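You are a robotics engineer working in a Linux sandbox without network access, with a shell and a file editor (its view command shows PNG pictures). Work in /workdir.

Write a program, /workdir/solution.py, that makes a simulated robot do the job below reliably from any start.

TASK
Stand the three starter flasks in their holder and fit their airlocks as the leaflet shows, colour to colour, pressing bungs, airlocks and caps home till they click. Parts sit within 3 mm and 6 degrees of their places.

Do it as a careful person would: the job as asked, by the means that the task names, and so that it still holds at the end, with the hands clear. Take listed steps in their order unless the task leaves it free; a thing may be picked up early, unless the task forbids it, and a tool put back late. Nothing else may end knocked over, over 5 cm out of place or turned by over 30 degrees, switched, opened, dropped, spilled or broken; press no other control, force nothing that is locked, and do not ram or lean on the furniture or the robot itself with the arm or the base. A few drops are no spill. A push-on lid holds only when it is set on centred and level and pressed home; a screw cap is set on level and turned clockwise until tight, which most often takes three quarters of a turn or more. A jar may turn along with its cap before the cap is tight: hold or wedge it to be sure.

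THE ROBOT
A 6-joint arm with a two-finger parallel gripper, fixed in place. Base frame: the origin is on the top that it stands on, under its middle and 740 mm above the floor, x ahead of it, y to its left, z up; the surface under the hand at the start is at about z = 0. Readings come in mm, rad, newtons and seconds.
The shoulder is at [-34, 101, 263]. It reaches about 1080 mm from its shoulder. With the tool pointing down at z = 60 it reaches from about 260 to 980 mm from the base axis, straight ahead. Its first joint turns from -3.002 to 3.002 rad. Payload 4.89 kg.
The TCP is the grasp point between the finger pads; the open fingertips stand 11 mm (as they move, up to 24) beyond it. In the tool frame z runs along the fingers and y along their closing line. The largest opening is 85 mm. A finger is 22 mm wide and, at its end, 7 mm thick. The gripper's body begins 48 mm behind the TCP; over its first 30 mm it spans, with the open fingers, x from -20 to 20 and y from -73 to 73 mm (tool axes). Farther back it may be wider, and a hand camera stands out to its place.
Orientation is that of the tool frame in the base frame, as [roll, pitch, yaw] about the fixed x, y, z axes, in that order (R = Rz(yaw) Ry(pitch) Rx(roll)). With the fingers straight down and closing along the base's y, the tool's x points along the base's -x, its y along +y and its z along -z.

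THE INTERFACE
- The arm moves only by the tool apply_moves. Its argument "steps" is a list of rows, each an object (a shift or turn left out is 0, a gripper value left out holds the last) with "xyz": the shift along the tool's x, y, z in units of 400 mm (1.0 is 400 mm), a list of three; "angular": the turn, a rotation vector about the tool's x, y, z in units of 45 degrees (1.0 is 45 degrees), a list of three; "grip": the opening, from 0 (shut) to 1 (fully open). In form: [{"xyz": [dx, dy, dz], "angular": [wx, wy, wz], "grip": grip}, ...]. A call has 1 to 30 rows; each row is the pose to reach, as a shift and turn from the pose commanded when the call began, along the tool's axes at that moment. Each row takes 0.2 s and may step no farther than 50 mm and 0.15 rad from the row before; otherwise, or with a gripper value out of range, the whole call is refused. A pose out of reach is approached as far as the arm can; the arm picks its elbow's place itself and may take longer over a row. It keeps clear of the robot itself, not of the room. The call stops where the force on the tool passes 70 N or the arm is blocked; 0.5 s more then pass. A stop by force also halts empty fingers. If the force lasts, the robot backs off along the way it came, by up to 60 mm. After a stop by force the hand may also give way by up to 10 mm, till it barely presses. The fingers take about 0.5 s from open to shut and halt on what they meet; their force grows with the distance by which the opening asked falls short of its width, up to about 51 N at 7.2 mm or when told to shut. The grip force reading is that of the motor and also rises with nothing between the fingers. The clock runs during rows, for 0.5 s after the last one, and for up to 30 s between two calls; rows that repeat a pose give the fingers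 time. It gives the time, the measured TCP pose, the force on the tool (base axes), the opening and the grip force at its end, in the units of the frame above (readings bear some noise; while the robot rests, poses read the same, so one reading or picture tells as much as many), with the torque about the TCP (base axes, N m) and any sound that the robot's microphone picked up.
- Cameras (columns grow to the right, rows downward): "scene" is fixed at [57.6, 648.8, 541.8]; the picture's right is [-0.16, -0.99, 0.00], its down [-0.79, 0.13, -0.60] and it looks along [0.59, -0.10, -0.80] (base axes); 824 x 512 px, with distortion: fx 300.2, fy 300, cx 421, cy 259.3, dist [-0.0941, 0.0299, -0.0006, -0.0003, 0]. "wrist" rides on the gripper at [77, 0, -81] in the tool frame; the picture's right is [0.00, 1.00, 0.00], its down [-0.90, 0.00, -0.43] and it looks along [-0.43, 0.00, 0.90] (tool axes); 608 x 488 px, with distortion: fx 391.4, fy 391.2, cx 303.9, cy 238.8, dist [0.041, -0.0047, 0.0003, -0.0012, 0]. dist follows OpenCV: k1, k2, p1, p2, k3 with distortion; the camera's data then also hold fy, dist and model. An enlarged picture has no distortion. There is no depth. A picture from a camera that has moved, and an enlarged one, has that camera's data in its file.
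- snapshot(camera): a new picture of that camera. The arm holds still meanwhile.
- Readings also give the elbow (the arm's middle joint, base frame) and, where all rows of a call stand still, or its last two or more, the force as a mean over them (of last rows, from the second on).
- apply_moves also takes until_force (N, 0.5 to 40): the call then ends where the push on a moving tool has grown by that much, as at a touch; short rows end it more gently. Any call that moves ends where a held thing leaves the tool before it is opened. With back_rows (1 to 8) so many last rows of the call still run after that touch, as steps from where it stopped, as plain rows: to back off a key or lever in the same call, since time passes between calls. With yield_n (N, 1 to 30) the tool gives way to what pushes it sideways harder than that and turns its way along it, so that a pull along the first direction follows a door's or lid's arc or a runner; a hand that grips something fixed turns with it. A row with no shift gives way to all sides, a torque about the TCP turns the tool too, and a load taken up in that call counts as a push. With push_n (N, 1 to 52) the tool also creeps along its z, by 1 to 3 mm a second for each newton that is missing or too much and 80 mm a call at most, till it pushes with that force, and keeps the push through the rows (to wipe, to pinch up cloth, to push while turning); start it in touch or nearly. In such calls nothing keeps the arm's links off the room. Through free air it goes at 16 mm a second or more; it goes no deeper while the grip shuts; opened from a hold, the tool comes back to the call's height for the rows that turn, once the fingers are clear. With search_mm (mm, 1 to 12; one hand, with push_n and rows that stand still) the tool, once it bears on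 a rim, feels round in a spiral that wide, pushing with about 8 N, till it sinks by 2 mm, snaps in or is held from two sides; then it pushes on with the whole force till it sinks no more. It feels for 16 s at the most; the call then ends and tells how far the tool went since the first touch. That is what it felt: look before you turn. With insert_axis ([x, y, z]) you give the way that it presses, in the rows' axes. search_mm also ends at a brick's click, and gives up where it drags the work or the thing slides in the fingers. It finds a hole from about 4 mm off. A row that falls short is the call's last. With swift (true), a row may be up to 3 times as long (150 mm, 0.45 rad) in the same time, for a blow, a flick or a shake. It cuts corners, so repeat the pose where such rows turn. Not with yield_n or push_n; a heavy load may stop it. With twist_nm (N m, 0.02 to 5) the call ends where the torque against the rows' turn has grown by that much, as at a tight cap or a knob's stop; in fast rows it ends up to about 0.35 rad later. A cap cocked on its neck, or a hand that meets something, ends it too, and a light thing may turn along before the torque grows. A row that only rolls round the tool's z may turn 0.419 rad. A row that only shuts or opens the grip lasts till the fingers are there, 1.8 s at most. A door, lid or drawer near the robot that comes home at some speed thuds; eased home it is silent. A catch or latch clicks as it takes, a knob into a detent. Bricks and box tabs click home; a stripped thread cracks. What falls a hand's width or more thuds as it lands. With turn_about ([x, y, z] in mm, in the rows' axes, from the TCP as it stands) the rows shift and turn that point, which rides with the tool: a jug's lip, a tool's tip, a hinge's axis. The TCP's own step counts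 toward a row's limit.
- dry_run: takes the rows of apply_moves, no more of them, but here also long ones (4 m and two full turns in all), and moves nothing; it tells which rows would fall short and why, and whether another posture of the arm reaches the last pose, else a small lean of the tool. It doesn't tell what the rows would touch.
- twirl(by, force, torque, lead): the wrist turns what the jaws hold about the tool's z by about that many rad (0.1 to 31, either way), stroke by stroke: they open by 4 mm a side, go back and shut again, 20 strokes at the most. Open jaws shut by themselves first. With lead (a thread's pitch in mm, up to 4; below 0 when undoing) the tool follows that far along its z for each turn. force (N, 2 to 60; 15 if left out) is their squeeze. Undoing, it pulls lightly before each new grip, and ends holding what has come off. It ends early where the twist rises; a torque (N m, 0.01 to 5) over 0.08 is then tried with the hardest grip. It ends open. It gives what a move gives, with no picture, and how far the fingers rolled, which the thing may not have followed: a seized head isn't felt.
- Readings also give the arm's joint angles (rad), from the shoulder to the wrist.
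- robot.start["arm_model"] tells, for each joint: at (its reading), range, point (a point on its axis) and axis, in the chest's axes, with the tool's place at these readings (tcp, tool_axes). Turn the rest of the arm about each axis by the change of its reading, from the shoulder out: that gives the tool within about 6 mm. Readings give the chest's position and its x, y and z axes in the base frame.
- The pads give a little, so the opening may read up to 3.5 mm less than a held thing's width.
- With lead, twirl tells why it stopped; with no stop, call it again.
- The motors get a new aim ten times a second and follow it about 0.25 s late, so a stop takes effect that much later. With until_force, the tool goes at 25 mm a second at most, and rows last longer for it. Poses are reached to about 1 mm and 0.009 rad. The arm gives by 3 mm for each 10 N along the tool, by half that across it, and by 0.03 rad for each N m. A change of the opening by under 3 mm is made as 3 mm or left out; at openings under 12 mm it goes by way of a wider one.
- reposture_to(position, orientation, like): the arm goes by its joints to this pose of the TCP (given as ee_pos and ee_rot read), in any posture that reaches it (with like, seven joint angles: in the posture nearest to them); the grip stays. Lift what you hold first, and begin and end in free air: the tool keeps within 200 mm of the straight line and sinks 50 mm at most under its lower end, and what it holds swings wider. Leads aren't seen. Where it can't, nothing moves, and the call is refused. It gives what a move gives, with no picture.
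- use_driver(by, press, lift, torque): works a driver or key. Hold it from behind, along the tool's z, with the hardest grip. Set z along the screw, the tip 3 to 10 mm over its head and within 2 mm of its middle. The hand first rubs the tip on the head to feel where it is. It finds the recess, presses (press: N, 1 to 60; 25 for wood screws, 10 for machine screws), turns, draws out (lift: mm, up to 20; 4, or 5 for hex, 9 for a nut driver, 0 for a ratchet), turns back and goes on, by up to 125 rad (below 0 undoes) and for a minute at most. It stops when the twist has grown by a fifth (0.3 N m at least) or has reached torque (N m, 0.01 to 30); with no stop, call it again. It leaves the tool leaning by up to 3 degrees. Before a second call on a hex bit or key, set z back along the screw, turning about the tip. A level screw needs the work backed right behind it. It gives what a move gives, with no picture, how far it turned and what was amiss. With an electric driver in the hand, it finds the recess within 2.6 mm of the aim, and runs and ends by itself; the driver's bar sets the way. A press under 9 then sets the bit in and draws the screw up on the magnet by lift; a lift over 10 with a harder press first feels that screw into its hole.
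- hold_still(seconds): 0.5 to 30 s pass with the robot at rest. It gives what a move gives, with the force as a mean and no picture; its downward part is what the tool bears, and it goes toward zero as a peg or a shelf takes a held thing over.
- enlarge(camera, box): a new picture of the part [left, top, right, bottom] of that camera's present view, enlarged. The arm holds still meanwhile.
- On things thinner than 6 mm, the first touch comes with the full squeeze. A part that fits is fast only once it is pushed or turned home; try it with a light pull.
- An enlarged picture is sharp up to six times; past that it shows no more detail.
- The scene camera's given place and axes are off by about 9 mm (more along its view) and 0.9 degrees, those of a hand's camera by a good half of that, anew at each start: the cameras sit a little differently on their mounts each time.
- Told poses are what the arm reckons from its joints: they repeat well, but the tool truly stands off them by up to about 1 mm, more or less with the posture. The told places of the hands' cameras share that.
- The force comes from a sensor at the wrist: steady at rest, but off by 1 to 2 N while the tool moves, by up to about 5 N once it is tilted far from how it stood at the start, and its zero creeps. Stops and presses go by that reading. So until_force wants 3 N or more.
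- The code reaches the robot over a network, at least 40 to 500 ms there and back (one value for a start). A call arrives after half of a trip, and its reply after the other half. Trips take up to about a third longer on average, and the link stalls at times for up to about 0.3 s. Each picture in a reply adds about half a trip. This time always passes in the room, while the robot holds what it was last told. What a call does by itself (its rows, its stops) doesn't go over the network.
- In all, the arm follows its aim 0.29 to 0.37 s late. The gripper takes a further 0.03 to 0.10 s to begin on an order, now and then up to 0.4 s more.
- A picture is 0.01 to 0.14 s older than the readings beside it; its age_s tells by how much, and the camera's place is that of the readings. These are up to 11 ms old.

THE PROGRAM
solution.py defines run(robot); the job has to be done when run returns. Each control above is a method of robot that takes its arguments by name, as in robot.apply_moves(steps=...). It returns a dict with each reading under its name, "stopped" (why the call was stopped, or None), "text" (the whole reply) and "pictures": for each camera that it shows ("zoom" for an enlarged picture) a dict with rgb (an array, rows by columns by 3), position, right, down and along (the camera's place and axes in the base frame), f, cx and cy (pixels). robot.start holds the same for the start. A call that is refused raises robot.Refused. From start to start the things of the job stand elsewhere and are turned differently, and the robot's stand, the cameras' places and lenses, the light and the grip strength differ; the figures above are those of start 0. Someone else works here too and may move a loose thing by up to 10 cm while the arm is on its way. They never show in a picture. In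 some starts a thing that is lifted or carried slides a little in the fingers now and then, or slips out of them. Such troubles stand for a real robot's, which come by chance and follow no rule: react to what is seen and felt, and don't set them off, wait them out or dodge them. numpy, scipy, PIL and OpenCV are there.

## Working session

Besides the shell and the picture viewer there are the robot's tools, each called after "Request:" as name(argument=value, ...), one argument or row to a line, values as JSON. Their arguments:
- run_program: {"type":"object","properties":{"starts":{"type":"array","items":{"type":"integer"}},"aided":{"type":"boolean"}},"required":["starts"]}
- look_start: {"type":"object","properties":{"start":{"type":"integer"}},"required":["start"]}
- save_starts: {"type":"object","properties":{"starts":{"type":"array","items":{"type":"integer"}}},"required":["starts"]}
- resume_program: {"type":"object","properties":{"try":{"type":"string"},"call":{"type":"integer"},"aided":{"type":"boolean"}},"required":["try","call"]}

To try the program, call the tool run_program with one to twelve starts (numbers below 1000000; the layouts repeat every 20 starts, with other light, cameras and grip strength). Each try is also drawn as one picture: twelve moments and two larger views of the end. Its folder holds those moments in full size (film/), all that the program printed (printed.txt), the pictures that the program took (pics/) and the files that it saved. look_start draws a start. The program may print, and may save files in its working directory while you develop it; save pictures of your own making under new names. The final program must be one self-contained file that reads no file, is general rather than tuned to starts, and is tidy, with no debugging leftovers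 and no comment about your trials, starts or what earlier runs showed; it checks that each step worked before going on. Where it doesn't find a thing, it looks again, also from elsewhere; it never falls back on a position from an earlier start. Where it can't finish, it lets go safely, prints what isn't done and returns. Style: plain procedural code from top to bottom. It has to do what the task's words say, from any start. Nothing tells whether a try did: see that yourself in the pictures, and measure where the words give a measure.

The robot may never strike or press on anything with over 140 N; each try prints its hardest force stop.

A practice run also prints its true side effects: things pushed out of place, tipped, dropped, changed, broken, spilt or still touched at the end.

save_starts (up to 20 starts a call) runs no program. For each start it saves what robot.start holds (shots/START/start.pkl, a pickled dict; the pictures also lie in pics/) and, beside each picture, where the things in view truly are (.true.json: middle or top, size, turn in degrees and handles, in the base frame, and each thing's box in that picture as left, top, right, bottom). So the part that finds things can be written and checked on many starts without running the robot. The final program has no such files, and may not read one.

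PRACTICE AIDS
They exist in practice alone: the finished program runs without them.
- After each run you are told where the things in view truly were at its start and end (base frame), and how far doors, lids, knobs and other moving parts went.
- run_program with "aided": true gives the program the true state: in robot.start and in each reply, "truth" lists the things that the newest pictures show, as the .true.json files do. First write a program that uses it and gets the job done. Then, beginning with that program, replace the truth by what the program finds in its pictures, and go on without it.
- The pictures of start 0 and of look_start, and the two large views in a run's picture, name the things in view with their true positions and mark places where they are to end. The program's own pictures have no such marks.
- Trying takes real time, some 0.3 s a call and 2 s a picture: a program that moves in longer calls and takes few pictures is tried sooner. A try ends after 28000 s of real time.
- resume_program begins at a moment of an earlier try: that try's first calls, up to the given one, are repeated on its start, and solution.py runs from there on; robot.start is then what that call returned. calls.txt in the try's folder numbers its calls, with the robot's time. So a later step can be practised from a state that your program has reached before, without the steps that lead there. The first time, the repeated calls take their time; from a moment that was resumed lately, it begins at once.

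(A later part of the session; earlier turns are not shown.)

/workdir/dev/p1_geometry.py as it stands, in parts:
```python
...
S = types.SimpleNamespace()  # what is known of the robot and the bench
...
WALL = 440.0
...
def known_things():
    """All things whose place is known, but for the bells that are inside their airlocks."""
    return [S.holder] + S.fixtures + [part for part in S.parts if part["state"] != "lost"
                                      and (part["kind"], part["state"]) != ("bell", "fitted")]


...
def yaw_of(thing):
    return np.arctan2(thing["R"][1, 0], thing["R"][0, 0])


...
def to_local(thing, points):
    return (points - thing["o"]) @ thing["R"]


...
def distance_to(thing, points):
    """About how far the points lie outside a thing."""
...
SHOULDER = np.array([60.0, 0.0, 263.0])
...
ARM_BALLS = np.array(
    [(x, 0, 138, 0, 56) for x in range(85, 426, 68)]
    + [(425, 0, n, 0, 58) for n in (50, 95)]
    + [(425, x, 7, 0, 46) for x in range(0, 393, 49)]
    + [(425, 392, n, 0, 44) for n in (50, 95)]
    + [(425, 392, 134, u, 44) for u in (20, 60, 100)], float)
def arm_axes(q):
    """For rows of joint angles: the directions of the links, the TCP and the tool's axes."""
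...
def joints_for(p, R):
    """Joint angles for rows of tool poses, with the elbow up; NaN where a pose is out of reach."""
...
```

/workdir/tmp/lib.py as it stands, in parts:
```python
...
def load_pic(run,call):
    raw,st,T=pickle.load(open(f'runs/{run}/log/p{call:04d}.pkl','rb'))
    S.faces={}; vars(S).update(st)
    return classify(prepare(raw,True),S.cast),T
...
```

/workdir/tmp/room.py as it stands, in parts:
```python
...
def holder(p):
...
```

```bash
cd /workdir; for r in 031_start0 039_start23 039_start24; do echo $r; grep -B7 -A3 'held thing left' runs/$r/full.txt | cut -c1-230; done; grep -v '^    ' runs/051_start45/full.txt | grep -v plan | sed -n 1,40p | cut -c1-220; ls runs; sed -n 1,60p tmp/t21.py
```

```text
031_start0
== fit red flask red call 82 t 138.9 cpu 31
  plan red flask: lean -0 lowest 113 cost 0+6 open 53.0 away [ 0. -0. 70.]
    83 t142.0 n9  p [359.2 442.4 207. ] off [0.1 0.9 1.2] F [-0.1  0.4  0. ] T [-0.06, 0.01, 0.0] w 53.1  
  look 84: moved 1.0 [red flask est [359.5 440.6  70. ] tilt 0.0 err [ 1.5 -2.4  0. ] true tilt 0 z [0.0, 140.0]]
    85 t143.1 n1  p [359.  440.6 184.9] off [-0.2  1.4  1.4] F [-0.3  0.  -0.1] T [-0.01, -0.04, 0.01] w 53.1  
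    86 t145.8 n2 {'until_force': 8} p [359.3 440.  135.1] off [-0.4  0.8  0.7] F [-0.4 -0.4  0.5] T [0.06, -0.05, 0.02] w 53.1  
    87 t147.1 n1  p [359.3 440.  135.4] off [-0.4  0.8  1. ] F [-0.8 -1.   0. ] T [0.02, 0.02, 0.02] w 35.5  
    88 t148.4 n3  p [359.6 440.2 181.5] off [0. 0. 0.] F [-0.4  0.1 -0.8] T [-0.01, -0.06, -0.02] w 0.0 h [359.8 439.9  45.7]  stopped in row 3: the held thing left the tool; the commande
039_start23
== fit blue flask blue call 32 t 83.5 cpu 34
  plan blue flask: lean 30 lowest 113 cost 8+7 open 53.0 away [-4.6 34.7 60.6]
    33 t90.3 n20  p [ 69.9 259.5 199.4] off [-0.4  0.7  0.5] F [ 1.5  0.5 -0.5] T [-0.05, 0.14, -0.13] w 51.7  
  look 34: moved 1.6 [blue flask est [ 75.4 221.3  70. ] tilt 0.0 err [0.4 1.3 0. ] true tilt 0 z [0.0, 140.0]]
    35 t92.2 n2  p [ 71.5 241.4 168.8] off [-0.9  0.6  0.4] F [ 1.1  0.4 -0.4] T [-0.04, 0.09, -0.07] w 51.7  
    36 t94.6 n2 {'until_force': 8} p [ 75.  225.8 138. ] off [-0.7  0.8  0.2] F [ 1.4  0.5 -0.4] T [-0.04, 0.14, -0.1] w 51.7  
    37 t96.7 n1  p [ 74.8 226.  138. ] off [-0.9  1.   0.2] F [ 0.6  0.7 -0.6] T [-0.06, 0.06, -0.08] w 36.1  
    38 t98.2 n3  p [ 75.1 226.2 184.1] off [0. 0. 0.] F [ 1.6 -0.3 -0.8] T [0.01, 0.14, -0.13] w 0.0 h [ 76.4 221.7  45.9]  stopped in row 3: the held thing left the tool; the commande
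  RECOVER blue flask 38 [ 75.1 226.2 184.1] 0.0
    39 t99.8 n3  p [ 75.2 225.9 223.9] off [ 0.1 -0.3 -0.2] F [ 1.7  0.7 -0.7] T [-0.12, 0.17, -0.15] w 0.0  
  plan red flask: lean -0 lowest 113 cost 0+6 open 53.0 away [-0.  0. 70.]
039_start24
== aside bell red call 990 t 1352.3 cpu 140
  plan bell: lean -0 lowest 33 cost 0+0 open 39.5 away [ 0. -0. 70.]
    991 t1354.5 n1  p [ 479.1 -266.5  127. ] off [ 0.2 -0.2  0.1] F [-0.9  0.8 -0.7] T [-0.13, -0.13, -0.02] w 40.0  
  look 992: moved 0.0 [bell est [ 478.9 -266.4   21. ] tilt 0.0 err [-0.1 -0.4 -0. ] true tilt 0 z [0.0, 42.0]]
    993 t1356.0 n2  p [ 478.9 -266.4   92. ] off [-0.6 -0.4  0.1] F [-1.   0.6 -0.6] T [-0.07, -0.14, 0.01] w 40.0  
    994 t1358.2 n2 {'until_force': 8} p [ 479.3 -266.9   56.1] off [-0.2 -0.9 -0.7] F [-0.6  0.2  0. ] T [-0.04, -0.08, 0.0] w 40.0  
    995 t1359.4 n1  p [ 479.3 -266.9   56.2] off [-0.2 -0.9 -0.6] F [-1.1  0.3 -0.1] T [-0.04, -0.16, 0.0] w 20.9  
    996 t1360.7 n3  p [ 479.1 -266.5  102.5] off [0. 0. 0.] F [-0.8  0.3 -1.5] T [-0.05, -0.13, -0.02] w 0.0 h [ 479.1 -266.6   45.6]  stopped in row 3: the held thing left the tool; the commande
  RECOVER blue airlock 996 [ 479.1 -266.5  102.5] 0.0
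    997 t1362.1 n3  p [ 479.2 -266.4  142.6] off [0.1 0.1 0.1] F [-0.8  0.2 -1.2] T [-0.03, -0.13, -0.02] w 0.0  
  SEARCH bell 997
survey [142.9 539.2   0. ] [ -0.3   0.9 -12. ] [-0.4  0.1 -0.1] ['leaflet', 'stand'] lost []
== fit blue flask blue call 20 t 27.6 cpu 28
  look 22: moved 0.5 [blue flask est [ -7.8 419.9  70. ] tilt 0.0 err [ 0.2 -1.1 -0. ] true tilt 0 z [0.0, 140.0]]
  load 28: shift [ 0.   0.1 -0.4] turn [0.1 0.1 0. ] [blue flask est [143.6 647.3 122. ] tilt 0.3 err [-0.4 -0.7 -0. ] true tilt 1 z [51.0, 192.0]]
  settled 37 height -0.46
  done NO CLICK [blue flask est [143.4 647.4  76.2] tilt 0.2 err [-0.6 -0.6  0.2] true tilt 0 z [6.0, 146.0]]
== fit yellow flask yellow call 41 t 82.4 cpu 30
  look 43: moved 0.5 [yellow flask est [117.6 261.9  70. ] tilt 0.0 err [-0.4 -0.1  0. ] true tilt 0 z [0.0, 140.0]]
  RECOVER yellow flask 48 [151.1 408.8 224.1] 0.0
  SEARCH yellow flask 49
== fit yellow flask yellow call 53 t 103.6 cpu 33
  look 55: moved 0.5 [yellow flask est [143.  258.5  70. ] tilt 0.0 err [-0.  -0.5  0. ] true tilt 0 z [0.0, 140.0]]
  load 61: shift [-0.2  0.1 -1. ] turn [-0.   0.2 -0. ] [yellow flask est [138.4 544.6 125.6] tilt 4.8 err [-0.6 -0.4  0.6] true tilt 5 z [51.0, 199.0]]
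  settled 70 height 0.58
  done NO CLICK [yellow flask est [141.9 543.9  78.2] tilt 3.8 err [-0.1 -0.1  0.2] true tilt 5 z [5.0, 152.0]]
== fit red flask red call 74 t 138.8 cpu 35
  look 76: moved 0.7 [red flask est [296.  401.5  70. ] tilt 0.0 err [-1.  -0.5 -0. ] true tilt 0 z [0.0, 140.0]]
  load 82: shift [-0.3 -0.2  0.5] turn [-0. -0.  0.] [red flask est [142.  430.8 120.5] tilt 0.3 err [-0.  -0.2 -0.5] true tilt 0 z [51.0, 192.0]]
  settled 91 height -1.2
  done NO CLICK [red flask est [144.2 430.4  76.3] tilt 0.4 err [ 0.2 -0.6  0.3] true tilt 0 z [6.0, 146.0]]
== fit blue bung blue call 95 t 170.8 cpu 36
  look 97: moved 1.0 [blue bung est [223.  916.4  16. ] tilt 0.0 err [ 0.  -0.6 -0. ] true tilt 0 z [0.0, 32.0]]
  RECOVER blue bung 101 [222.8 916.7  46.7] 55.9
  SEARCH blue bung 102
== fit blue bung blue call 106 t 187.2 cpu 36
  look 108: moved 0.6 [blue bung est [205.6 844.   16. ] tilt 0.0 err [-0.4 -0.  -0. ] true tilt 0 z [0.0, 32.0]]
  load 114: shift [ 0.  -0.1  0. ] turn [ 0.  -0.  -0.2] [blue bung est [142.6 647.5 187.8] tilt 0.8 err [-0.4 -0.5 -0.2] true tilt 1 z [172.0, 205.0]] [blue flask est [143.1 647.5  76.1] tilt 0.2 err [-0.9 -0.5  0.1] tr
  done clicked [blue bung est [142.8 647.3 142.1] tilt 0.1 err [-0.2 -0.7  0.1] true tilt 0 z [126.0, 158.0]]
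== fit yellow bung yellow call 124 t 213.3 cpu 37
  look 126: moved 1.2 [yellow bung est [185.4 768.8  16. ] tilt 0.0 err [-0.6 -0.2 -0. ] true tilt 0 z [0.0, 32.0]]
  load 132: shift [ 0.4  0.  -3.8] turn [ 0.  -0.1 -0. ] [yellow bung est [140.4 551.9 193.5] tilt 3.9 err [-0.6 -0.1  0.5] true tilt 4 z [175.0, 211.0]] [yellow flask est [141.8 543.9  78.2] tilt 3.8 err [-0.2 -0.1  0.2
  done clicked [yellow bung est [139.6 548.5 144. ] tilt 4.4 err [-0.4 -0.5  0. ] true tilt 4 z [126.0, 162.0]]
== fit red bung red call 144 t 238.6 cpu 38
  look 146: moved 0.7 [red bung est [ 28.6 680.4  16. ] tilt 0.0 err [-0.4 -0.6 -0. ] true tilt 0 z [0.0, 32.0]]
  load 152: shift [ 0.  -0.  -0.2] turn [ 0.   0.1 -0. ] [red bung est [143.8 429.  187.3] tilt 0.4 err [-0.2 -0.  -0.7] true tilt 0 z [171.0, 204.0]] [red flask est [143.8 430.4  76.3] tilt 0.5 err [-0.2 -0.6  0.3] true
  done clicked [red bung est [143.5 430.5 142.3] tilt 0.2 err [-0.5 -0.5  0.3] true tilt 0 z [126.0, 158.0]]
== fit blue airlock blue call 163 t 263.8 cpu 39
  look 165: moved 1.9 [blue airlock est [122.5 880.7  17. ] tilt 90.0 err [-0.5 -0.3  0. ] true tilt 90 z [0.0, 34.0]]
  load 172: shift [ 0.6  0.  -0.8] turn [0.  0.1 0. ] [blue airlock est [146.  647.1 221.1] tilt 0.6 err [2.  0.1 0.1] true tilt 0 z [174.0, 269.0]] [blue bung est [145.6 647.7 141.9] tilt 0.3 err [ 2.6 -0.3 -0.1] true t
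  done clicked [blue airlock est [145.5 647.8 176.8] tilt 0.3 err [ 2.5 -0.2 -0.2] true tilt 0 z [130.0, 224.0]]
002_start1
003_start12
004_start13
007_start8
008_start8
009_start8
010_start8
011_start8
012_start8
013_start8
014_start8
015_start8
016_start8
017_start8
018_start8
019_start8
020_start12
020_start13
020_start5
021_start8
022_start8
023_start8
024_start8
025_start8
026_start8
027_start8
028_start8
029_start8
030_start0
030_start13
030_start18
030_start4
031_start0
032_start0
033_start0
034_start21
034_start22
034_start23
035_start24
035_start25
035_start26
036_start22
037_start22
038_start22
039_start20
039_start21
039_start23
039_start24
039_start25
039_start26
040_start21
041_start21
042_start21
043_start27
043_start28
043_start29
043_start30
043_start31
043_start32
043_start33
043_start34
043_start35
043_start36
043_start37
043_start38
044_start35
045_start28
046_start33
047_start33
048_start33
051_start40
051_start41
051_start43
051_start44
051_start45
051_start46
051_start48
051_start50
051_start53
051_start55
051_start58
051_start59
exec(open('/workdir/tmp/lib.py').read())
import glob
for run in sys.argv[1:]:
    first=None; n=0
    for f in sorted(glob.glob(f'runs/{run}/log/p*.pkl')):
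        raw,st,T=pickle.load(open(f,'rb'))
        if st['held'] is None: first=None; continue
        vars(S).update(st)
        if first is None: first=dict(S.grasp)
        part=dict(S.held,o=S.p+S.R@first['o'],R=S.R@first['R'])
        t=true_of(part,T)
        if t is None: print(run,f[-8:-4],name_of(part),'no truth'); continue
        d=(np.array(t['centre'])-middle_of(part))
        tilt=np.degrees(np.arccos(min(1,axis_of(part)[2])))
        n+=1
        if np.linalg.norm(d)>2.4 or abs(tilt-t['tilt'])>1.6:
            print(run,f[-8:-4],name_of(part),'lean %.0f'%np.degrees(np.arctan2(-first['R'][0,2],-first['R'][2,2])),'world',d.round(1),'tool',(d@S.R).round(1),'tilt exp %.1f true %d'%(tilt,t['tilt']),'w',S.width)
    print(run,n)
```

```bash
cd /workdir; grep -n -B12 -A8 'LEANT 179' runs/051_start53/full.txt | cut -c1-250; echo; grep -n -B12 -A8 'RECOVER bell' runs/051_start53/full.txt | cut -c1-250;  echo; grep -n -B12 -A8 'RECOVER bell' runs/051_start41/full.txt | cut -c1-250
```

```text
198-    169 t291.5 n1  p [ 492.6 -195.1  203.6] off [-0.7 -0.8  5.3] F [ 1.2  1.1 24.4] T [-0.07, 0.06, 0.01] w 34.0 h [ 496.6 -188.2  133.7]  
199-    170 t292.4 n1  p [ 492.5 -195.2  202.5] off [-0.8 -1.   6.3] F [ 0.2  2.  29.2] T [0.0, 0.02, -0.06] w 34.0 h [ 496.5 -188.1  132.6] snap 
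200-    171 t293.3 n1  p [ 492.4 -195.   202.5] off [-0.2  0.   0.8] F [2.9 2.2 8.3] T [-0.12, 0.02, -0.04] w 34.0 h [ 496.3 -188.2  132.6]  
201-    172 t294.8 n1  p [ 492.3 -194.9  202.5] off [-0.3  0.1  0.8] F [0.1 0.5 3.2] T [-0.29, 0.18, -0.01] w 51.6  
202-    173 t296.5 n5  p [ 453.5 -249.1  225.2] off [-0.7 -0.5 -0.1] F [0.4 0.7 3. ] T [-0.29, 0.18, -0.03] w 51.6  
203-  done clicked [yellow airlock est [ 498.2 -185.8  178.8] tilt 4.8 err [-0.8 -0.8 -0.2] true tilt 5 z [131.0, 228.0]]
204-  plan red airlock: lean -90 lowest 38 cost 8+38 open 51.5 away [-0.6  0.4 70. ]
205-== fit red airlock red call 174 t 296.5 cpu 44
206-  plan red airlock: lean -90 lowest 38 cost 8+38 open 51.5 away [-0.6  0.4 70. ]
207-    176 t308.2 n39  p [656.5 -42.5 101.7] off [-1.3  0.5  0.8] F [ 0.3 -0.5  0.4] T [0.08, 0.05, 0.01] w 51.6  
208-  look 177: moved 1.1 [red airlock est [657.  -46.1  17. ] tilt 90.0 err [-1.  -1.1  0. ] true tilt 90 z [0.0, 34.0]]
209-    178 t309.7 n3  p [658.4 -44.   65. ] off [-1.2  0.2  0.1] F [-0.1 -0.3  1.5] T [0.04, -0.02, 0.0] w 51.6  
210:  LEANT 179 ['the forearm leant on something, up to 34 N']
211-    179 t311.8 n2 {'until_force': 8} p [661.3 -44.8  35.6] off [ 2.  -0.2  4.8] F [ 0.  -0.1  0.6] T [0.0, 0.01, 0.0] w 51.6  
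212-  LEANT 180 ['the forearm leant on something, up to 33 N']
213-    180 t313.5 n1  p [660.8 -44.1  35.5] off [1.5 0.5 4.7] F [ 1.1 -0.3  2.5] T [0.02, -0.02, 0.01] w 34.4  
214-  LEANT 181 ['the forearm leant on something, up to 27 N']
215-    181 t314.9 n3  p [658.3 -44.5  77.6] off [-1.   0.1  0.8] F [ 0.  -0.3 -0.7] T [0.05, 0.0, -0.03] w 34.4 h [628.4 -85.6  59.1]  
216-    182 t321.5 n26  p [ 389.  -211.   227.1] off [-0.6 -0.3 -0.2] F [-0.7  2.1  2.4] T [-0.29, -0.22, 0.06] w 34.4 h [ 380.4 -194.5  176.3]  
217-  load 183: shift [ 1.6 -0.1 -0.4] turn [-0.   0.2 -0.2] [red airlock est [ 381.  -196.1  223.5] tilt 0.4 err [-0.  -1.1 -1.5] true tilt 0 z [178.0, 272.0]] [red bung est [ 382.4 -196.5  142.2] tilt 0.4 err [ 0.4 -2.5  0.2] true tilt 0 z [126.0, 
218-    184 t322.7 n1  p [ 390.5 -211.9  214. ] off [-0.8 -0.4  0. ] F [-1.   2.4  2.5] T [-0.29, -0.27, 0.03] w 34.4 h [ 382.  -195.5  164.8]  

222-    188 t329.5 n1  p [ 390.2 -210.3  180.5] off [ 0.2 -0.3  1.2] F [-1.1  2.7  6.4] T [-0.15, -0.15, 0.0] w 34.4 h [ 381.6 -194.   131.3]  
223-    189 t330.5 n1  p [ 390.1 -210.3  180.4] off [ 0.2 -0.5  3.4] F [-0.5  1.8 13.1] T [-0.09, -0.12, 0.02] w 34.4 h [ 381.5 -193.8  131.3]  
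224-    190 t331.5 n1  p [ 390.1 -210.5  180.1] off [ 0.  -0.5  5.6] F [-0.9  3.4 24.3] T [0.04, -0.06, 0.02] w 34.4 h [ 381.3 -193.6  131.2]  
225-    191 t332.4 n1  p [ 389.9 -210.6  179.9] off [-0.1 -1.   7.3] F [-0.5  1.7 28.3] T [0.08, -0.04, 0.01] w 34.4 h [ 381.  -193.6  131. ]  
226-    192 t333.3 n1  p [ 390.  -210.3  179. ] off [-0.2 -0.4  8.9] F [ 0.7  1.  35.8] T [-0.12, -0.14, 0.02] w 34.4 h [ 381.2 -193.5  130. ] snap 
227-    193 t334.2 n1  p [ 390.  -210.2  179.1] off [-0.6  0.2  2.6] F [-1.   3.9 14.2] T [-0.15, -0.13, -0.01] w 34.4 h [ 381.4 -193.6  130. ]  
228-    194 t335.7 n1  p [ 390.  -210.1  179.1] off [-0.6  0.3  2.6] F [-0.9  1.9  2.6] T [-0.26, -0.21, 0.0] w 51.6  
229-    195 t337.4 n5  p [ 422.9 -273.1  176.3] off [-0.2 -0.7 -0.1] F [-1.3  2.8  2.7] T [-0.28, -0.23, 0.01] w 51.6  
230-  done clicked [red airlock est [ 382.4 -196.3  177. ] tilt 0.5 err [ 0.4 -2.3  0. ] true tilt 0 z [130.0, 224.0]]
231-  plan: none for bell
232-  plan: none for bell
233-  plan: none for bell
234:  RECOVER bell 196 [ 423.  -273.9  175. ] 51.6
235-  SEARCH bell 196
236-    197 t341.3 n14  p [ 233.8 -234.7  137.9] off [ 0.5 -1.3 -0.5] F [-1.   1.9  1.1] T [-0.15, -0.21, 0.16] w 51.6  
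237-    199 t343.5 n6  p [  70.5 -221.1  198.8] off [ 0.1 -1.7 -0.3] F [-0.1 -0.2  1.5] T [-0.08, -0.13, -0.02] w 51.6  
238-    201 t347.0 n12  p [  44.5 -366.5  210.7] off [ 0.3 -2.1 -0. ] F [-0.2  1.2  1.6] T [-0.23, -0.14, -0.01] w 51.6  
239-    203 t349.3 n7  p [ 249.7 -404.   372.4] off [ 0.9 -0.9  0. ] F [-0.2 -0.5  0. ] T [0.07, -0.06, -0.03] w 51.6  
240-    205 t352.3 n6  p [ 478.1 -357.8  377.5] off [-0.2 -1.2 -0.5] F [-0.6 -0.7 -0.1] T [0.07, -0.07, -0.01] w 51.6  
241-    207 t354.2 n5  p [ 517.9 -144.8  372. ] off [-1.2 -1.4 -0.4] F [-0.1 -0.5  0.5] T [0.08, -0.05, -0.04] w 51.6  
242-    209 t356.8 n4  p [425.3 -56.8 330.1] off [-0.2 -0.7  0.2] F [-1.2  0.2 -0.2] T [-0.02, -0.1, -0.02] w 51.6  

249-  SEARCH bell 209
250-    210 t392.0 n4  p [365.2 171.8 302.1] off [-1.1  0.   1.4] F [-0.1  0.9  0.2] T [-0.11, 0.0, -0.02] w 39.9  
251-    212 t394.8 n8  p [392.6  95.3 235.1] off [-0.9 -0.2  1.5] F [0.5 0.4 0.2] T [-0.07, 0.09, 0.05] w 39.9  
252-    214 t400.6 n23  p [256.1 147.1 329.6] off [-0.1 -0.8  1.7] F [1.1 0.3 0.8] T [-0.03, 0.19, -0.02] w 39.9  
253-    216 t403.6 n9  p [455.2 -87.5 380. ] off [ 0.  -0.7  0.8] F [ 0.1 -0.1  1.4] T [0.05, 0.0, -0.03] w 39.9  
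254-    218 t406.3 n8  p [680.  -76.8 376.6] off [0.3 0.2 0.6] F [-0.4  0.6  1.3] T [-0.02, 0.07, -0.04] w 39.9  
255-    220 t408.7 n6  p [ 692.1 -324.9  374.2] off [-0.8 -0.7 -0.3] F [0.4 0.1 1.5] T [0.06, 0.19, -0.08] w 39.9  
256-    222 t411.0 n6  p [ 484.9 -420.5  377.9] off [-0.3  0.3  0.2] F [0.7 0.5 2.1] T [0.05, 0.09, -0.08] w 39.9  
257-    224 t413.9 n8  p [ 824.9 -425.8  337.2] off [-0.5  0.3  0.1] F [-0.2 -0.8  2.7] T [0.23, 0.32, 0.0] w 39.9  
258-    226 t416.4 n7  p [ 880.6 -148.   362.6] off [-0.3  0.7  0.7] F [0.1 0.2 0.7] T [0.03, 0.18, -0.03] w 39.9  
259-  look 227: moved inf [bell est [ 657.6 -466.2   11. ] tilt 90.0 err [  84.6 -322.2  -10. ] true tilt 0 z [0.0, 42.0]]
260-  plan: none for bell
261:  RECOVER bell 227 [ 879.2 -147.4  361.9] 39.9
262-  SEARCH bell 227
263-    228 t421.3 n8  p [ 675.  -410.3  297. ] off [-0.4 -0.1  0.7] F [ 0.5 -0.2  1.8] T [0.12, 0.11, -0.05] w 39.9  
264-    230 t423.4 n5  p [ 591.4 -475.7  234.2] off [-0.4  0.2  0.6] F [ 0.1 -0.6  0.9] T [0.13, 0.11, 0.0] w 39.9  
265-    232 t426.3 n8  p [ 533.3 -364.2  301.9] off [-0.3  0.1  0.3] F [ 0.1 -0.1  1.9] T [0.13, 0.13, -0.07] w 39.9  
266-    234 t428.9 n6  p [ 361.8 -522.   364.7] off [0.1 0.4 0.3] F [0.2 1.  0.8] T [-0.12, 0.06, -0.02] w 39.9  
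267-    236 t433.7 n14  p [ 779.3 -216.6  337.7] off [-1.3 -0.5  0.5] F [-0.4 -0.5  2.8] T [0.3, 0.0, -0.02] w 39.9  
268-    238 t435.7 n4  p [731.5 -77.4 380. ] off [-1.  -0.4  0.8] F [0.3 0.  1.7] T [0.11, 0.11, -0.05] w 39.9  
269-    240 t438.5 n4  p [884.3 -87.  362.4] off [-1.3 -0.3  0.5] F [-0.8  0.1  1.9] T [0.09, 0.11, -0.02] w 39.9  
```

```bash
cd /workdir; grep -n -B32 -A8 'RECOVER blue flask' runs/051_start58/full.txt | cut -c1-200; echo; grep -n -B8 -A12 'RECOVER blue airlock' runs/051_start43/full.txt | cut -c1-250;  echo; awk '/== fit yellow cap/,/done/' runs/051_start55/full.txt | cut -c1-250
```

```text
20-    25 t67.1 n6  p [271.8 143.7 197.4] off [ 0.5 -0.5 -0.4] F [0.2 1.1 1.8] T [-0.11, -0.14, 0.1] w 53.3  
21-  look 26: moved inf [blue flask est [134.1 172.   70. ] tilt 0.0 err [ 0.1 -0.  -0. ] true tilt 0 z [0.0, 140.0]]
22-  plan blue flask: lean -30 lowest 113 cost 8+12 open 53.0 away [24.7 24.7 60.6]
23-    27 t70.1 n5  p [162.3 199.5 198.7] off [ 0.3 -0.3 -0.2] F [0.9 0.6 0.4] T [-0.03, 0.09, -0.03] w 53.3  
24-  SEARCH blue flask 28
25-    29 t72.3 n3  p [191.2 205.  293.7] off [ 0.5 -0.4 -0.6] F [0.5 0.5 1. ] T [-0.04, 0.02, -0.02] w 53.3  
26-    31 t75.0 n6  p [272.1 144.3 197.6] off [ 0.6 -0.3 -0.2] F [0.3 1.1 1.6] T [-0.11, -0.09, 0.1] w 53.3  
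27-  look 32: moved inf [blue flask est [134.  171.9  70. ] tilt 0.0 err [-0.  -0.1  0. ] true tilt 0 z [0.0, 140.0]]
28-  plan blue flask: lean -30 lowest 113 cost 8+12 open 53.0 away [24.7 24.7 60.6]
29-    33 t78.0 n5  p [162.2 199.  198.1] off [ 0.4 -0.7 -0.8] F [1.  0.3 0.8] T [0.0, 0.08, -0.07] w 53.3  
30-  SEARCH blue flask 34
31-    35 t80.2 n3  p [190.4 204.7 293.8] off [-0.1 -0.6 -0.5] F [0.6 0.7 0.3] T [-0.07, 0.07, 0.0] w 53.3  
32-    37 t82.8 n6  p [271.9 145.  197.7] off [ 0.6  0.5 -0.1] F [0.2 1.3 1.9] T [-0.13, -0.13, 0.11] w 53.3  
33-  look 38: moved inf [blue flask est [134.  171.8  70. ] tilt 0.0 err [ 0.  -0.2  0. ] true tilt 0 z [0.0, 140.0]]
34-  plan blue flask: lean -30 lowest 113 cost 8+12 open 53.0 away [24.7 24.7 60.6]
35-    39 t86.0 n5  p [162.4 198.8 198.7] off [ 0.5 -0.9 -0.2] F [1.1 0.7 0.9] T [-0.02, 0.08, -0.04] w 53.3  
36-  SEARCH blue flask 40
37-    41 t88.0 n3  p [190.2 204.9 294.1] off [-0.4 -0.3 -0.2] F [0.7 0.8 0.7] T [-0.08, 0.07, 0.0] w 53.3  
38-    43 t90.8 n6  p [271.8 144.7 197.5] off [ 0.4  0.3 -0.3] F [0.1 1.  1.8] T [-0.09, -0.16, 0.08] w 53.3  
39-  look 44: moved inf [blue flask est [134.1 172.   70. ] tilt 0.0 err [0.1 0.  0. ] true tilt 0 z [0.0, 140.0]]
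40-  plan blue flask: lean -30 lowest 113 cost 8+12 open 53.0 away [24.7 24.7 60.6]
41-    45 t93.8 n5  p [162.5 199.7 198.2] off [ 0.6 -0.2 -0.7] F [1.4 0.5 0.9] T [0.0, 0.13, -0.05] w 53.3  
42-  SEARCH blue flask 46
43-    47 t95.9 n3  p [191.2 205.3 294.1] off [ 0.6 -0.1 -0.2] F [0.6 0.4 0.5] T [-0.04, 0.04, -0.01] w 53.3  
44-    49 t98.6 n6  p [271.4 144.5 198. ] off [-0.  -0.2  0.2] F [0.2 1.  1.7] T [-0.11, -0.12, 0.09] w 53.3  
45-  look 50: moved inf [blue flask est [134.  171.7  70. ] tilt 0.0 err [ 0.  -0.3 -0. ] true tilt 0 z [0.0, 140.0]]
46-  plan blue flask: lean -30 lowest 113 cost 8+12 open 53.0 away [24.7 24.7 60.6]
47-    51 t101.7 n5  p [162.5 199.4 198.6] off [ 0.6 -0.1 -0.3] F [1.4 0.2 0.7] T [0.03, 0.13, -0.08] w 53.3  
48-  SEARCH blue flask 52
49-    53 t104.0 n3  p [190.4 204.9 294.7] off [-0.2 -0.2  0.4] F [0.8 0.6 0.7] T [-0.05, 0.05, -0.01] w 53.3  
50-    55 t106.7 n6  p [271.6 144.5 197.6] off [ 0.2  0.2 -0.2] F [0.3 1.1 1.6] T [-0.12, -0.11, 0.1] w 53.3  
51-  look 56: moved inf [blue flask est [134.3 171.9  70. ] tilt 0.0 err [ 0.3 -0.1 -0. ] true tilt 0 z [0.0, 140.0]]
52:  RECOVER blue flask 56 [272.1 144.  197.8] 53.3
53-  plan red flask: lean -0 lowest 113 cost 0+6 open 53.0 away [-0. -0. 70.]
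54-  plan red cap: lean -0 lowest 1.5 cost 0+2 open 59.0 away [ 0. -0. 70.]
55-  SEARCH blue flask 56
56-    57 t109.6 n5  p [235.1 159.5 283.9] off [ 0.6 -0.2 -0.2] F [-0.2  1.3  0.9] T [-0.13, -0.07, 0.07] w 53.3  
57-    59 t112.9 n9  p [174.8 249.8 225.6] off [ 0.4 -0.3 -0.3] F [0.7 0.2 0.8] T [0.02, 0.07, -0.01] w 53.3  
58-  plan red flask: lean -0 lowest 113 cost 0+6 open 53.0 away [-0. -0. 70.]
59-  plan red cap: lean -0 lowest 1.5 cost 0+2 open 59.0 away [ 0. -0. 70.]
60-  plan blue flask: lean -30 lowest 113 cost 8+12 open 53.0 away [24.7 24.7 60.6]

180-  done clicked [red bung est [193.3 382.  142.3] tilt 0.1 err [ 0.3 -0.   0.3] true tilt 0 z [126.0, 158.0]]
181-  plan blue airlock: lean -75 lowest 52 cost 0+2 open 51.5 away [-14.5 -10.9  67.6]
182-== fit blue airlock blue call 153 t 237.4 cpu 45
183-  plan blue airlock: lean -75 lowest 52 cost 0+2 open 51.5 away [-14.5 -10.9  67.6]
184-    154 t241.8 n9  p [456.6 346.2  98.4] off [0.5 0.  0.3] F [-0.2  1.1  0.3] T [-0.17, -0.04, -0.07] w 51.6  
185-  look 155: moved 0.6 [blue airlock est [487.5 369.7  17. ] tilt 90.0 err [-0.5 -0.3 -0. ] true tilt 90 z [-2.0, 37.0]]
186-    156 t243.0 n2  p [463.1 352.7  64.8] off [0.3 1.1 0.6] F [ 0.   0.8 -0.1] T [-0.12, -0.03, -0.05] w 51.6  
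187-    157 t245.2 n2 {'until_force': 8} p [469.4 355.9  34. ] off [0. 0. 0.] F [0.8 1.1 1. ] T [-0.16, 0.08, -0.06] w 51.6  stopped in row 2: the force on the tool changed by as much a
188:  RECOVER blue airlock 157 [469.4 355.9  34. ] 51.6
189-    158 t246.8 n5  p [455.1 345.1 102.1] off [0.2 0.1 0.5] F [ 0.4  0.7 -1. ] T [-0.08, 0.01, -0.06] w 51.6  
190-  SEARCH blue airlock 158
191-    159 t249.9 n12  p [453.4 389.9 300.3] off [-1.1 -0.6  0.6] F [-0.8  1.   0.7] T [-0.12, -0.08, -0.03] w 51.6  
192-    161 t252.4 n9  p [491.1 456.9 227.3] off [-1.  -0.2  0.5] F [-1.4  0.8  2.7] T [0.01, -0.11, 0.06] w 51.6  
193-  plan blue airlock: lean -75 lowest 52 cost 0+2 open 51.5 away [-18.2  -5.2  67.4]
194-== fit blue airlock blue call 162 t 252.4 cpu 47
195-  plan blue airlock: lean -75 lowest 52 cost 0+2 open 51.5 away [-18.2  -5.2  67.4]
196-    163 t259.2 n20  p [375.3 334.6  97.3] off [-0.  -1.1 -0.5] F [ 1.4  1.5 -0.6] T [-0.21, 0.15, -0.07] w 51.6  
197-  look 164: moved 1.6 [blue airlock est [411.2 350.6  17. ] tilt 90.0 err [-0.8 -0.4 -0. ] true tilt 90 z [-8.0, 41.0]]
198-    165 t260.4 n2  p [383.1 337.7  64.5] off [-0.7 -0.5 -0.2] F [0.8 1.7 0.2] T [-0.24, 0.11, -0.08] w 51.6  
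199-    166 t262.4 n2 {'until_force': 8} p [393.2 340.3  30.4] off [-0.1  0.2 -0.3] F [-0.2  1.2  0.6] T [-0.18, -0.02, -0.08] w 51.6  
200-    167 t264.0 n1  p [393.2 340.3  30.6] off [-0.1  0.2 -0.1] F [0.  1.5 0.5] T [-0.23, 0.01, -0.09] w 33.6  

== fit yellow cap yellow call 273 t 491.1 cpu 58
  plan yellow cap: lean 24 lowest 1.5 cost 6+3 open 59.0 away [24.7 14.2 63.9]
    274 t495.2 n10  p [192.3 793.5  89.6] off [-0.3 -0.6 -0.6] F [ 1.3 -1.9  0.2] T [0.22, 0.12, -0.16] w 58.8  
  look 275: moved 1.4 [yellow cap est [165.4 779.4   6. ] tilt 0.0 err [ 1.4  1.4 -0. ] true tilt 0 z [0.0, 12.0]]
    276 t496.8 n2  p [180.  787.2  58.8] off [-0.4 -0.8 -0.5] F [ 0.7 -2.1  0. ] T [0.25, 0.04, -0.15] w 58.8  
    277 t499.1 n2 {'until_force': 8} p [168.4 780.9  26.1] off [-0.5 -1.  -0.7] F [ 0.7 -1.2  0.2] T [0.15, 0.05, -0.11] w 58.8  
    278 t501.3 n1  p [168.6 781.   26.4] off [-0.3 -0.9 -0.4] F [ 0.5 -1.1  0.4] T [0.14, 0.01, -0.1] w 40.4  
    279 t502.8 n3  p [168.6 781.1  72.3] off [-0.3 -0.8 -0.5] F [ 0.2 -1.  -0.9] T [0.07, 0.03, -0.08] w 40.4 h [165.5 779.3  45.9]  
    280 t505.9 n11  p [237.4 559.7 289.2] off [ 0.   0.2 -0.2] F [ 0.6 -0.6 -0.3] T [0.03, 0.07, -0.07] w 40.4 h [235.3 556.4 262.9]  
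  load 281: shift [-1.6 -0.1  0.7] turn [ 0.  0. -0.] [yellow cap est [234.1 556.9 268.4] tilt 4.3 err [ 0.1  0.9 -0.6] true tilt 4 z [261.0, 277.0]] [yellow airlock est [238.4 551.7 179.3] tilt 4.4 err [0.4 0.7 0.3] true tilt 4 z [131.0, 228.0]]
    282 t507.7 n2  p [239.7 557.9 258.1] off [ 0.4 -0.2 -0. ] F [ 0.4 -1.6 -0.2] T [0.2, 0.03, -0.11] w 40.4 h [236.2 553.7 231.8]  
    283 t509.7 n4 {'until_force': 5} p [240.2 558.5 251.2] off [0. 0. 0.] F [ 1.2 -1.5 -0.6] T [0.15, 0.15, -0.13] w 40.4 h [236.4 554.4 224.9]  stopped in row 4: the force on the tool changed by as much a
    284 t511.3 n3 {'until_force': 5} p [240.8 559.5 251.7] off [0. 0. 0.] F [ 1.2 -1.9  0.4] T [0.17, 0.07, -0.14] w 40.4 h [237.1 555.3 225.4]  stopped in row 3: the force on the tool changed by as much a
    285 t512.9 n3 {'until_force': 5} p [239.4 558.6 251.4] off [0. 0. 0.] F [ 0.3 -1.9 -0.8] T [0.19, 0.05, -0.12] w 40.4 h [235.9 554.3 225.1]  stopped in row 3: the force on the tool changed by as much a
    286 t514.5 n3 {'until_force': 5} p [241.2 559.5 252.2] off [0. 0. 0.] F [ 0.7 -1.9  0. ] T [0.15, 0.09, -0.13] w 40.4 h [237.5 555.5 225.9]  stopped in row 3: the force on the tool changed by as much a
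    287 t516.2 n3 {'until_force': 5} p [238.5 558.  251.9] off [0. 0. 0.] F [ 0.9 -1.4 -0.3] T [0.16, 0.1, -0.12] w 40.4 h [235.  553.7 225.6]  stopped in row 3: the force on the tool changed by as much a
    288 t517.8 n3 {'until_force': 5} p [239.  560.4 252.4] off [0. 0. 0.] F [ 1.2 -1.1  0.6] T [0.15, 0.12, -0.12] w 40.4 h [235.3 556.2 226.1]  stopped in row 3: the force on the tool changed by as much a
    289 t519.5 n3 {'until_force': 5} p [241.  557.3 251.9] off [0. 0. 0.] F [ 0.2 -1.7 -0.3] T [0.21, 0.01, -0.13] w 40.4 h [237.3 553.4 225.6]  stopped in row 3: the force on the tool changed by as much a
    290 t521.1 n3 {'until_force': 5} p [242.2 560.  251.9] off [0. 0. 0.] F [ 0.6 -1.2 -0.2] T [0.13, 0.11, -0.12] w 40.4 h [238.7 555.7 225.6]  stopped in row 3: the force on the tool changed by as much a
    291 t522.7 n3 {'until_force': 5} p [238.3 559.  252.5] off [0. 0. 0.] F [ 1.3 -2.5  1. ] T [0.26, 0.11, -0.19] w 40.4 h [234.6 554.8 226.2]  stopped in row 3: the force on the tool changed by as much a
    292 t524.4 n3 {'until_force': 5} p [237.3 557.3 251.6] off [0. 0. 0.] F [ 1.1 -2.5 -0.2] T [0.23, 0.1, -0.16] w 40.4 h [233.7 553.2 225.3]  stopped in row 3: the force on the tool changed by as much a
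    293 t526.0 n3 {'until_force': 5} p [240.9 561.1 252.3] off [0. 0. 0.] F [ 0.7 -1.2  0.7] T [0.11, 0.07, -0.12] w 40.4 h [237.3 557.  226. ]  stopped in row 3: the force on the tool changed by as much a
    294 t527.6 n3 {'until_force': 5} p [241.3 558.5 251.7] off [0. 0. 0.] F [ 0.8 -0.9  1. ] T [0.13, 0.1, -0.13] w 40.4 h [237.7 554.4 225.4]  stopped in row 3: the force on the tool changed by as much a
    295 t529.2 n3 {'until_force': 5} p [239.3 556.8 250.7] off [0. 0. 0.] F [ 1.2 -2.3  0.6] T [0.23, 0.09, -0.14] w 40.4 h [235.5 552.8 224.4]  stopped in row 3: the force on the tool changed by as much a
    296 t530.9 n3 {'until_force': 5} p [242.7 561.1 252. ] off [0. 0. 0.] F [ 0.1 -1.6  1.2] T [0.2, -0.04, -0.13] w 40.4 h [239.2 556.9 225.7]  stopped in row 3: the force on the tool changed by as much a
    297 t532.5 n3 {'until_force': 5} p [243.  559.  251.7] off [0. 0. 0.] F [ 0.7 -1.7  0.8] T [0.2, 0.07, -0.13] w 40.4 h [239.4 554.9 225.4]  stopped in row 3: the force on the tool changed by as much a
    298 t534.0 n3 {'until_force': 5} p [239.9 559.4 251.8] off [0. 0. 0.] F [ 1.6 -1.7  0. ] T [0.1, 0.14, -0.11] w 40.4 h [236.4 555.2 225.5]  stopped in row 3: the force on the tool changed by as much a
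    299 t535.6 n3 {'until_force': 5} p [236.5 558.9 252.5] off [0. 0. 0.] F [ 1.7 -2.1  0.1] T [0.19, 0.14, -0.16] w 40.4 h [232.8 554.9 226.2]  stopped in row 3: the force on the tool changed by as much a
    300 t537.3 n3 {'until_force': 5} p [237.5 556.2 250.5] off [0. 0. 0.] F [ 0.4 -0.9 -0.1] T [0.09, 0.1, -0.11] w 40.4 h [233.8 551.8 224.3]  stopped in row 3: the force on the tool changed by as much a
    301 t539.0 n3 {'until_force': 5} p [244.2 560.3 251.7] off [0. 0. 0.] F [ 1.  -1.5  0.6] T [0.18, 0.12, -0.14] w 40.4 h [240.6 556.2 225.4]  stopped in row 3: the force on the tool changed by as much a
    302 t540.7 n3 {'until_force': 5} p [236.  556.7 251.6] off [0. 0. 0.] F [ 0.9 -2.1  0.4] T [0.23, 0.02, -0.13] w 40.4 h [232.2 552.7 225.3]  stopped in row 3: the force on the tool changed by as much a
    303 t542.4 n3 {'until_force': 5} p [240.4 560.7 252.1] off [0. 0. 0.] F [ 1.  -2.2  1.1] T [0.17, 0.02, -0.13] w 40.4 h [236.8 556.5 225.8]  stopped in row 3: the force on the tool changed by as much a
    304 t544.0 n3 {'until_force': 5} p [241.6 558.2 251.5] off [0. 0. 0.] F [ 0.1 -1.   0.9] T [0.15, 0.06, -0.11] w 40.4 h [238.  554.1 225.2]  stopped in row 3: the force on the tool changed by as much a
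  RECOVER yellow cap 304 [241.6 558.2 251.5] 40.4
    305 t545.5 n3  p [239.4 560.7 297.8] off [-0.3 -0.4  0.4] F [ 1.1 -1.6 -0.4] T [0.17, 0.13, -0.15] w 40.4 h [235.8 556.6 271.5]  
== fit yellow cap yellow call 305 t 545.5 cpu 59
    306 t546.6 n1  p [238.5 561.3 289.5] off [0.  0.  0.2] F [ 0.3 -2.3  0.1] T [0.3, -0.01, -0.14] w 40.4 h [234.9 557.2 263.2]  
  load 307: shift [-0.4  0.1 -0.2] turn [-0.  -4.6  0. ] [yellow cap est [235.1 558.5 269.1] tilt 6.0 err [0.1 1.5 0.1] true tilt 6 z [260.0, 278.0]] [yellow airlock est [235.9 549.9 179.5] tilt 4.3 err [0.9 1.9 0.5] true tilt 4 z [131.0, 228.0]]
    308 t548.4 n2  p [235.2 555.3 258.2] off [0.2 0.1 0.2] F [ 0.3 -0.9  0.2] T [0.13, 0.0, -0.07] w 40.4 h [233.  552.  231.8]  
    309 t550.3 n4 {'until_force': 5} p [235.7 555.9 252.6] off [0. 0. 0.] F [ 0.2 -1.   0.8] T [0.14, 0.0, -0.07] w 40.4 h [233.5 552.7 226.2]  stopped in row 4: the force on the tool changed by as much a
    310 t552.0 n3 {'until_force': 5} p [234.9 555.3 251.6] off [0. 0. 0.] F [ 0.7 -2.1 -0.7] T [0.18, 0.03, -0.09] w 40.4 h [232.8 552.  225.2]  stopped in row 3: the force on the tool changed by as much a
    311 t553.5 n3 {'until_force': 5} p [236.6 556.4 252.3] off [0. 0. 0.] F [-0.2 -0.7  0.6] T [0.07, -0.03, -0.07] w 40.4 h [234.5 553.1 225.9]  stopped in row 3: the force on the tool changed by as much a
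    312 t555.2 n3 {'until_force': 5} p [234.4 555.1 251.3] off [0. 0. 0.] F [ 0.4 -2.1  0.1] T [0.23, -0.02, -0.09] w 40.4 h [232.3 551.8 224.9]  stopped in row 3: the force on the tool changed by as much a
    313 t556.8 n3 {'until_force': 5} p [237.5 556.5 252.1] off [0. 0. 0.] F [ 0.4 -1.   0.7] T [0.15, 0.0, -0.1] w 40.4 h [235.4 553.2 225.7]  stopped in row 3: the force on the tool changed by as much a
    314 t558.4 n3 {'until_force': 5} p [235.2 557.6 252.6] off [0. 0. 0.] F [ 0.9 -1.6  1. ] T [0.22, 0.07, -0.12] w 40.4 h [233.  554.3 226.2]  stopped in row 3: the force on the tool changed by as much a
    315 t560.3 n3 {'until_force': 5} p [236.9 554.8 245.4] off [0. 0. 0.] F [ 0.8 -1.   2.2] T [0.27, 0.07, -0.13] w 40.4 h [234.8 551.5 219. ]  stopped in row 3: the force on the tool changed by as much a
    316 t561.4 n1  p [236.5 554.5 245.3] off [-0.3  0.   2.1] F [ 0.7 -0.7  5. ] T [0.31, 0.07, -0.12] w 40.4 h [234.4 551.3 218.9]  
    317 t562.5 n1  p [236.2 554.4 244.7] off [-0.3  0.5  5.5] F [ 0.4 -0.9 14.2] T [0.3, 0.04, -0.1] w 40.4 h [234.1 551.3 218.3]  
    318 t563.6 n1  p [236.6 554.5 243.9] off [0.2 1.2 8.1] F [ 0.4  0.4 20.8] T [0.27, 0.17, -0.14] w 40.4 h [234.5 551.4 217.5] snap 
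    319 t564.7 n1  p [236.6 554.4 243.9] off [-0.7  0.1  0.7] F [-0.2  1.4  3.5] T [0.43, 0.1, -0.16] w 40.4 h [234.5 551.3 217.5]  
    320 t566.4 n1  p [236.5 554.4 243.9] off [-0.8  0.1  0.7] F [ 1.5 -2.2  0.2] T [0.28, 0.16, -0.14] w 59.6  
    321 t568.3 n5  p [259.4 571.1 306.3] off [-0.4 -0.6 -0.9] F [ 0.6 -2.  -0.8] T [0.24, 0.07, -0.13] w 59.6  
  done clicked [yellow cap est [234.5 552.7 223.4] tilt 4.3 err [0.5 0.7 0.4] true tilt 4 z [215.0, 231.0]]
```

```bash
cd /workdir; cat > tmp/t50.py <<'E'
exec(open('/workdir/tmp/lib.py').read())
pic,T=load_pic('051_start53',177)
print('holder',S.holder['o'],yaw_of(S.holder)); 
for f in S.fixtures: print(f['kind'],f['o'],yaw_of(f))
q=joints_for(np.array([659.3,-44.6,30.8]),S.R)[None]
print(q)
links,p,R=arm_axes(q)
pts=SHOULDER+ARM_BALLS[:,:4]@links[0]
for b,P in zip(ARM_BALLS,pts):
    d=[(distance_to(t,P)-b[4],t['kind'],t['colour']) for t in known_things()]
    print(b,P,[ (round(float(x[0]),1),x[1],x[2]) for x in sorted(d,key=lambda x:x[0])[:2]], 'wall',round(WALL-to_local(S.holder,P)[1]-b[4]))
E
python tmp/t50.py; cat tmp/t8.py tmp/t40.py; python tmp/t40.py 051_start58:22 051_start58:26
```

```text
holder [ 489.41 -193.07    0.  ] -0.0010990271063937636
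leaflet [480.81  33.16   0.  ] -0.0649318927792482
stand [794.7  -28.23   0.  ] -0.0010415211665895613
[[-0.3   0.67  1.88  2.56  1.58  1.91]]
[ 85.   0. 138.   0.  56.] [150.73 116.59 329.66] [(78.7, 'leaflet', None), (326.3, 'bell', 'blue')] wall 75
[153.   0. 138.   0.  56.] [191.08 104.28 382.99] [(82.3, 'leaflet', None), (346.7, 'bung', 'red')] wall 87
[221.   0. 138.   0.  56.] [231.43  91.96 436.32] [(114.8, 'leaflet', None), (355.4, 'bung', 'red')] wall 99
[289.   0. 138.   0.  56.] [271.79  79.65 489.64] [(163.6, 'leaflet', None), (367.9, 'airlock', 'yellow')] wall 112
[357.   0. 138.   0.  56.] [312.14  67.33 542.97] [(217.0, 'leaflet', None), (378.5, 'airlock', 'yellow')] wall 124
[425.   0. 138.   0.  56.] [352.5   55.01 596.3 ] [(270.3, 'leaflet', None), (399.0, 'airlock', 'yellow')] wall 136
[425.   0.  50.   0.  58.] [326.81 -29.15 596.3 ] [(274.9, 'leaflet', None), (370.6, 'airlock', 'yellow')] wall 218
[425.   0.  95.   0.  58.] [339.94  13.89 596.3 ] [(269.1, 'leaflet', None), (382.2, 'airlock', 'yellow')] wall 175
[425.   0.   7.   0.  46.] [314.25 -70.28 596.3 ] [(319.7, 'leaflet', None), (375.3, 'airlock', 'yellow')] wall 271
[425.  49.   7.   0.  46.] [340.5  -78.29 555.7 ] [(306.9, 'leaflet', None), (327.1, 'airlock', 'yellow')] wall 279
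[425.  98.   7.   0.  46.] [366.75 -86.3  515.11] [(279.0, 'airlock', 'yellow'), (294.2, 'leaflet', None)] wall 287
[425. 147.   7.   0.  46.] [392.99 -94.31 474.51] [(231.3, 'airlock', 'yellow'), (280.3, 'bung', 'red')] wall 295
[425. 196.   7.   0.  46.] [ 419.24 -102.32  433.92] [(184.0, 'airlock', 'yellow'), (232.6, 'airlock', 'blue')] wall 303
[425. 245.   7.   0.  46.] [ 445.48 -110.33  393.32] [(137.5, 'airlock', 'yellow'), (184.3, 'airlock', 'blue')] wall 311
[425. 294.   7.   0.  46.] [ 471.73 -118.34  352.73] [(92.4, 'airlock', 'yellow'), (136.5, 'airlock', 'blue')] wall 319
[425. 343.   7.   0.  46.] [ 497.97 -126.35  312.13] [(50.0, 'airlock', 'yellow'), (89.4, 'airlock', 'blue')] wall 327
[425. 392.   7.   0.  46.] [ 524.22 -134.36  271.53] [(14.0, 'airlock', 'yellow'), (44.4, 'airlock', 'blue')] wall 335
[425. 392.  50.   0.  44.] [536.77 -93.24 271.53] [(48.6, 'airlock', 'yellow'), (66.7, 'airlock', 'blue')] wall 296
[425. 392.  95.   0.  44.] [549.91 -50.2  271.53] [(89.2, 'airlock', 'yellow'), (98.0, 'airlock', 'blue')] wall 253
[425. 392. 134.  20.  44.] [580.42 -18.73 271.78] [(113.5, 'leaflet', None), (121.6, 'airlock', 'blue')] wall 222
[425. 392. 134.  60.  44.] [618.67 -30.41 272.28] [(111.3, 'airlock', 'blue'), (121.9, 'leaflet', None)] wall 233
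[425. 392. 134. 100.  44.] [656.93 -42.08 272.78] [(109.9, 'airlock', 'blue'), (130.3, 'leaflet', None)] wall 245
exec(open('/workdir/tmp/lib.py').read())
ims=[]
for c in map(int,sys.argv[2:]):
    pic,T=load_pic(sys.argv[1],c); ims.append(overlay(pic))
mont(ims,3)
exec(open('/workdir/tmp/lib.py').read())
ims=[]
for a in sys.argv[1:]:
    run,c=a.split(':'); pic,T=load_pic(run,int(c)); ims+=[overlay(pic),maps_im(pic)]
mont(ims,4,size=(456,366))
```

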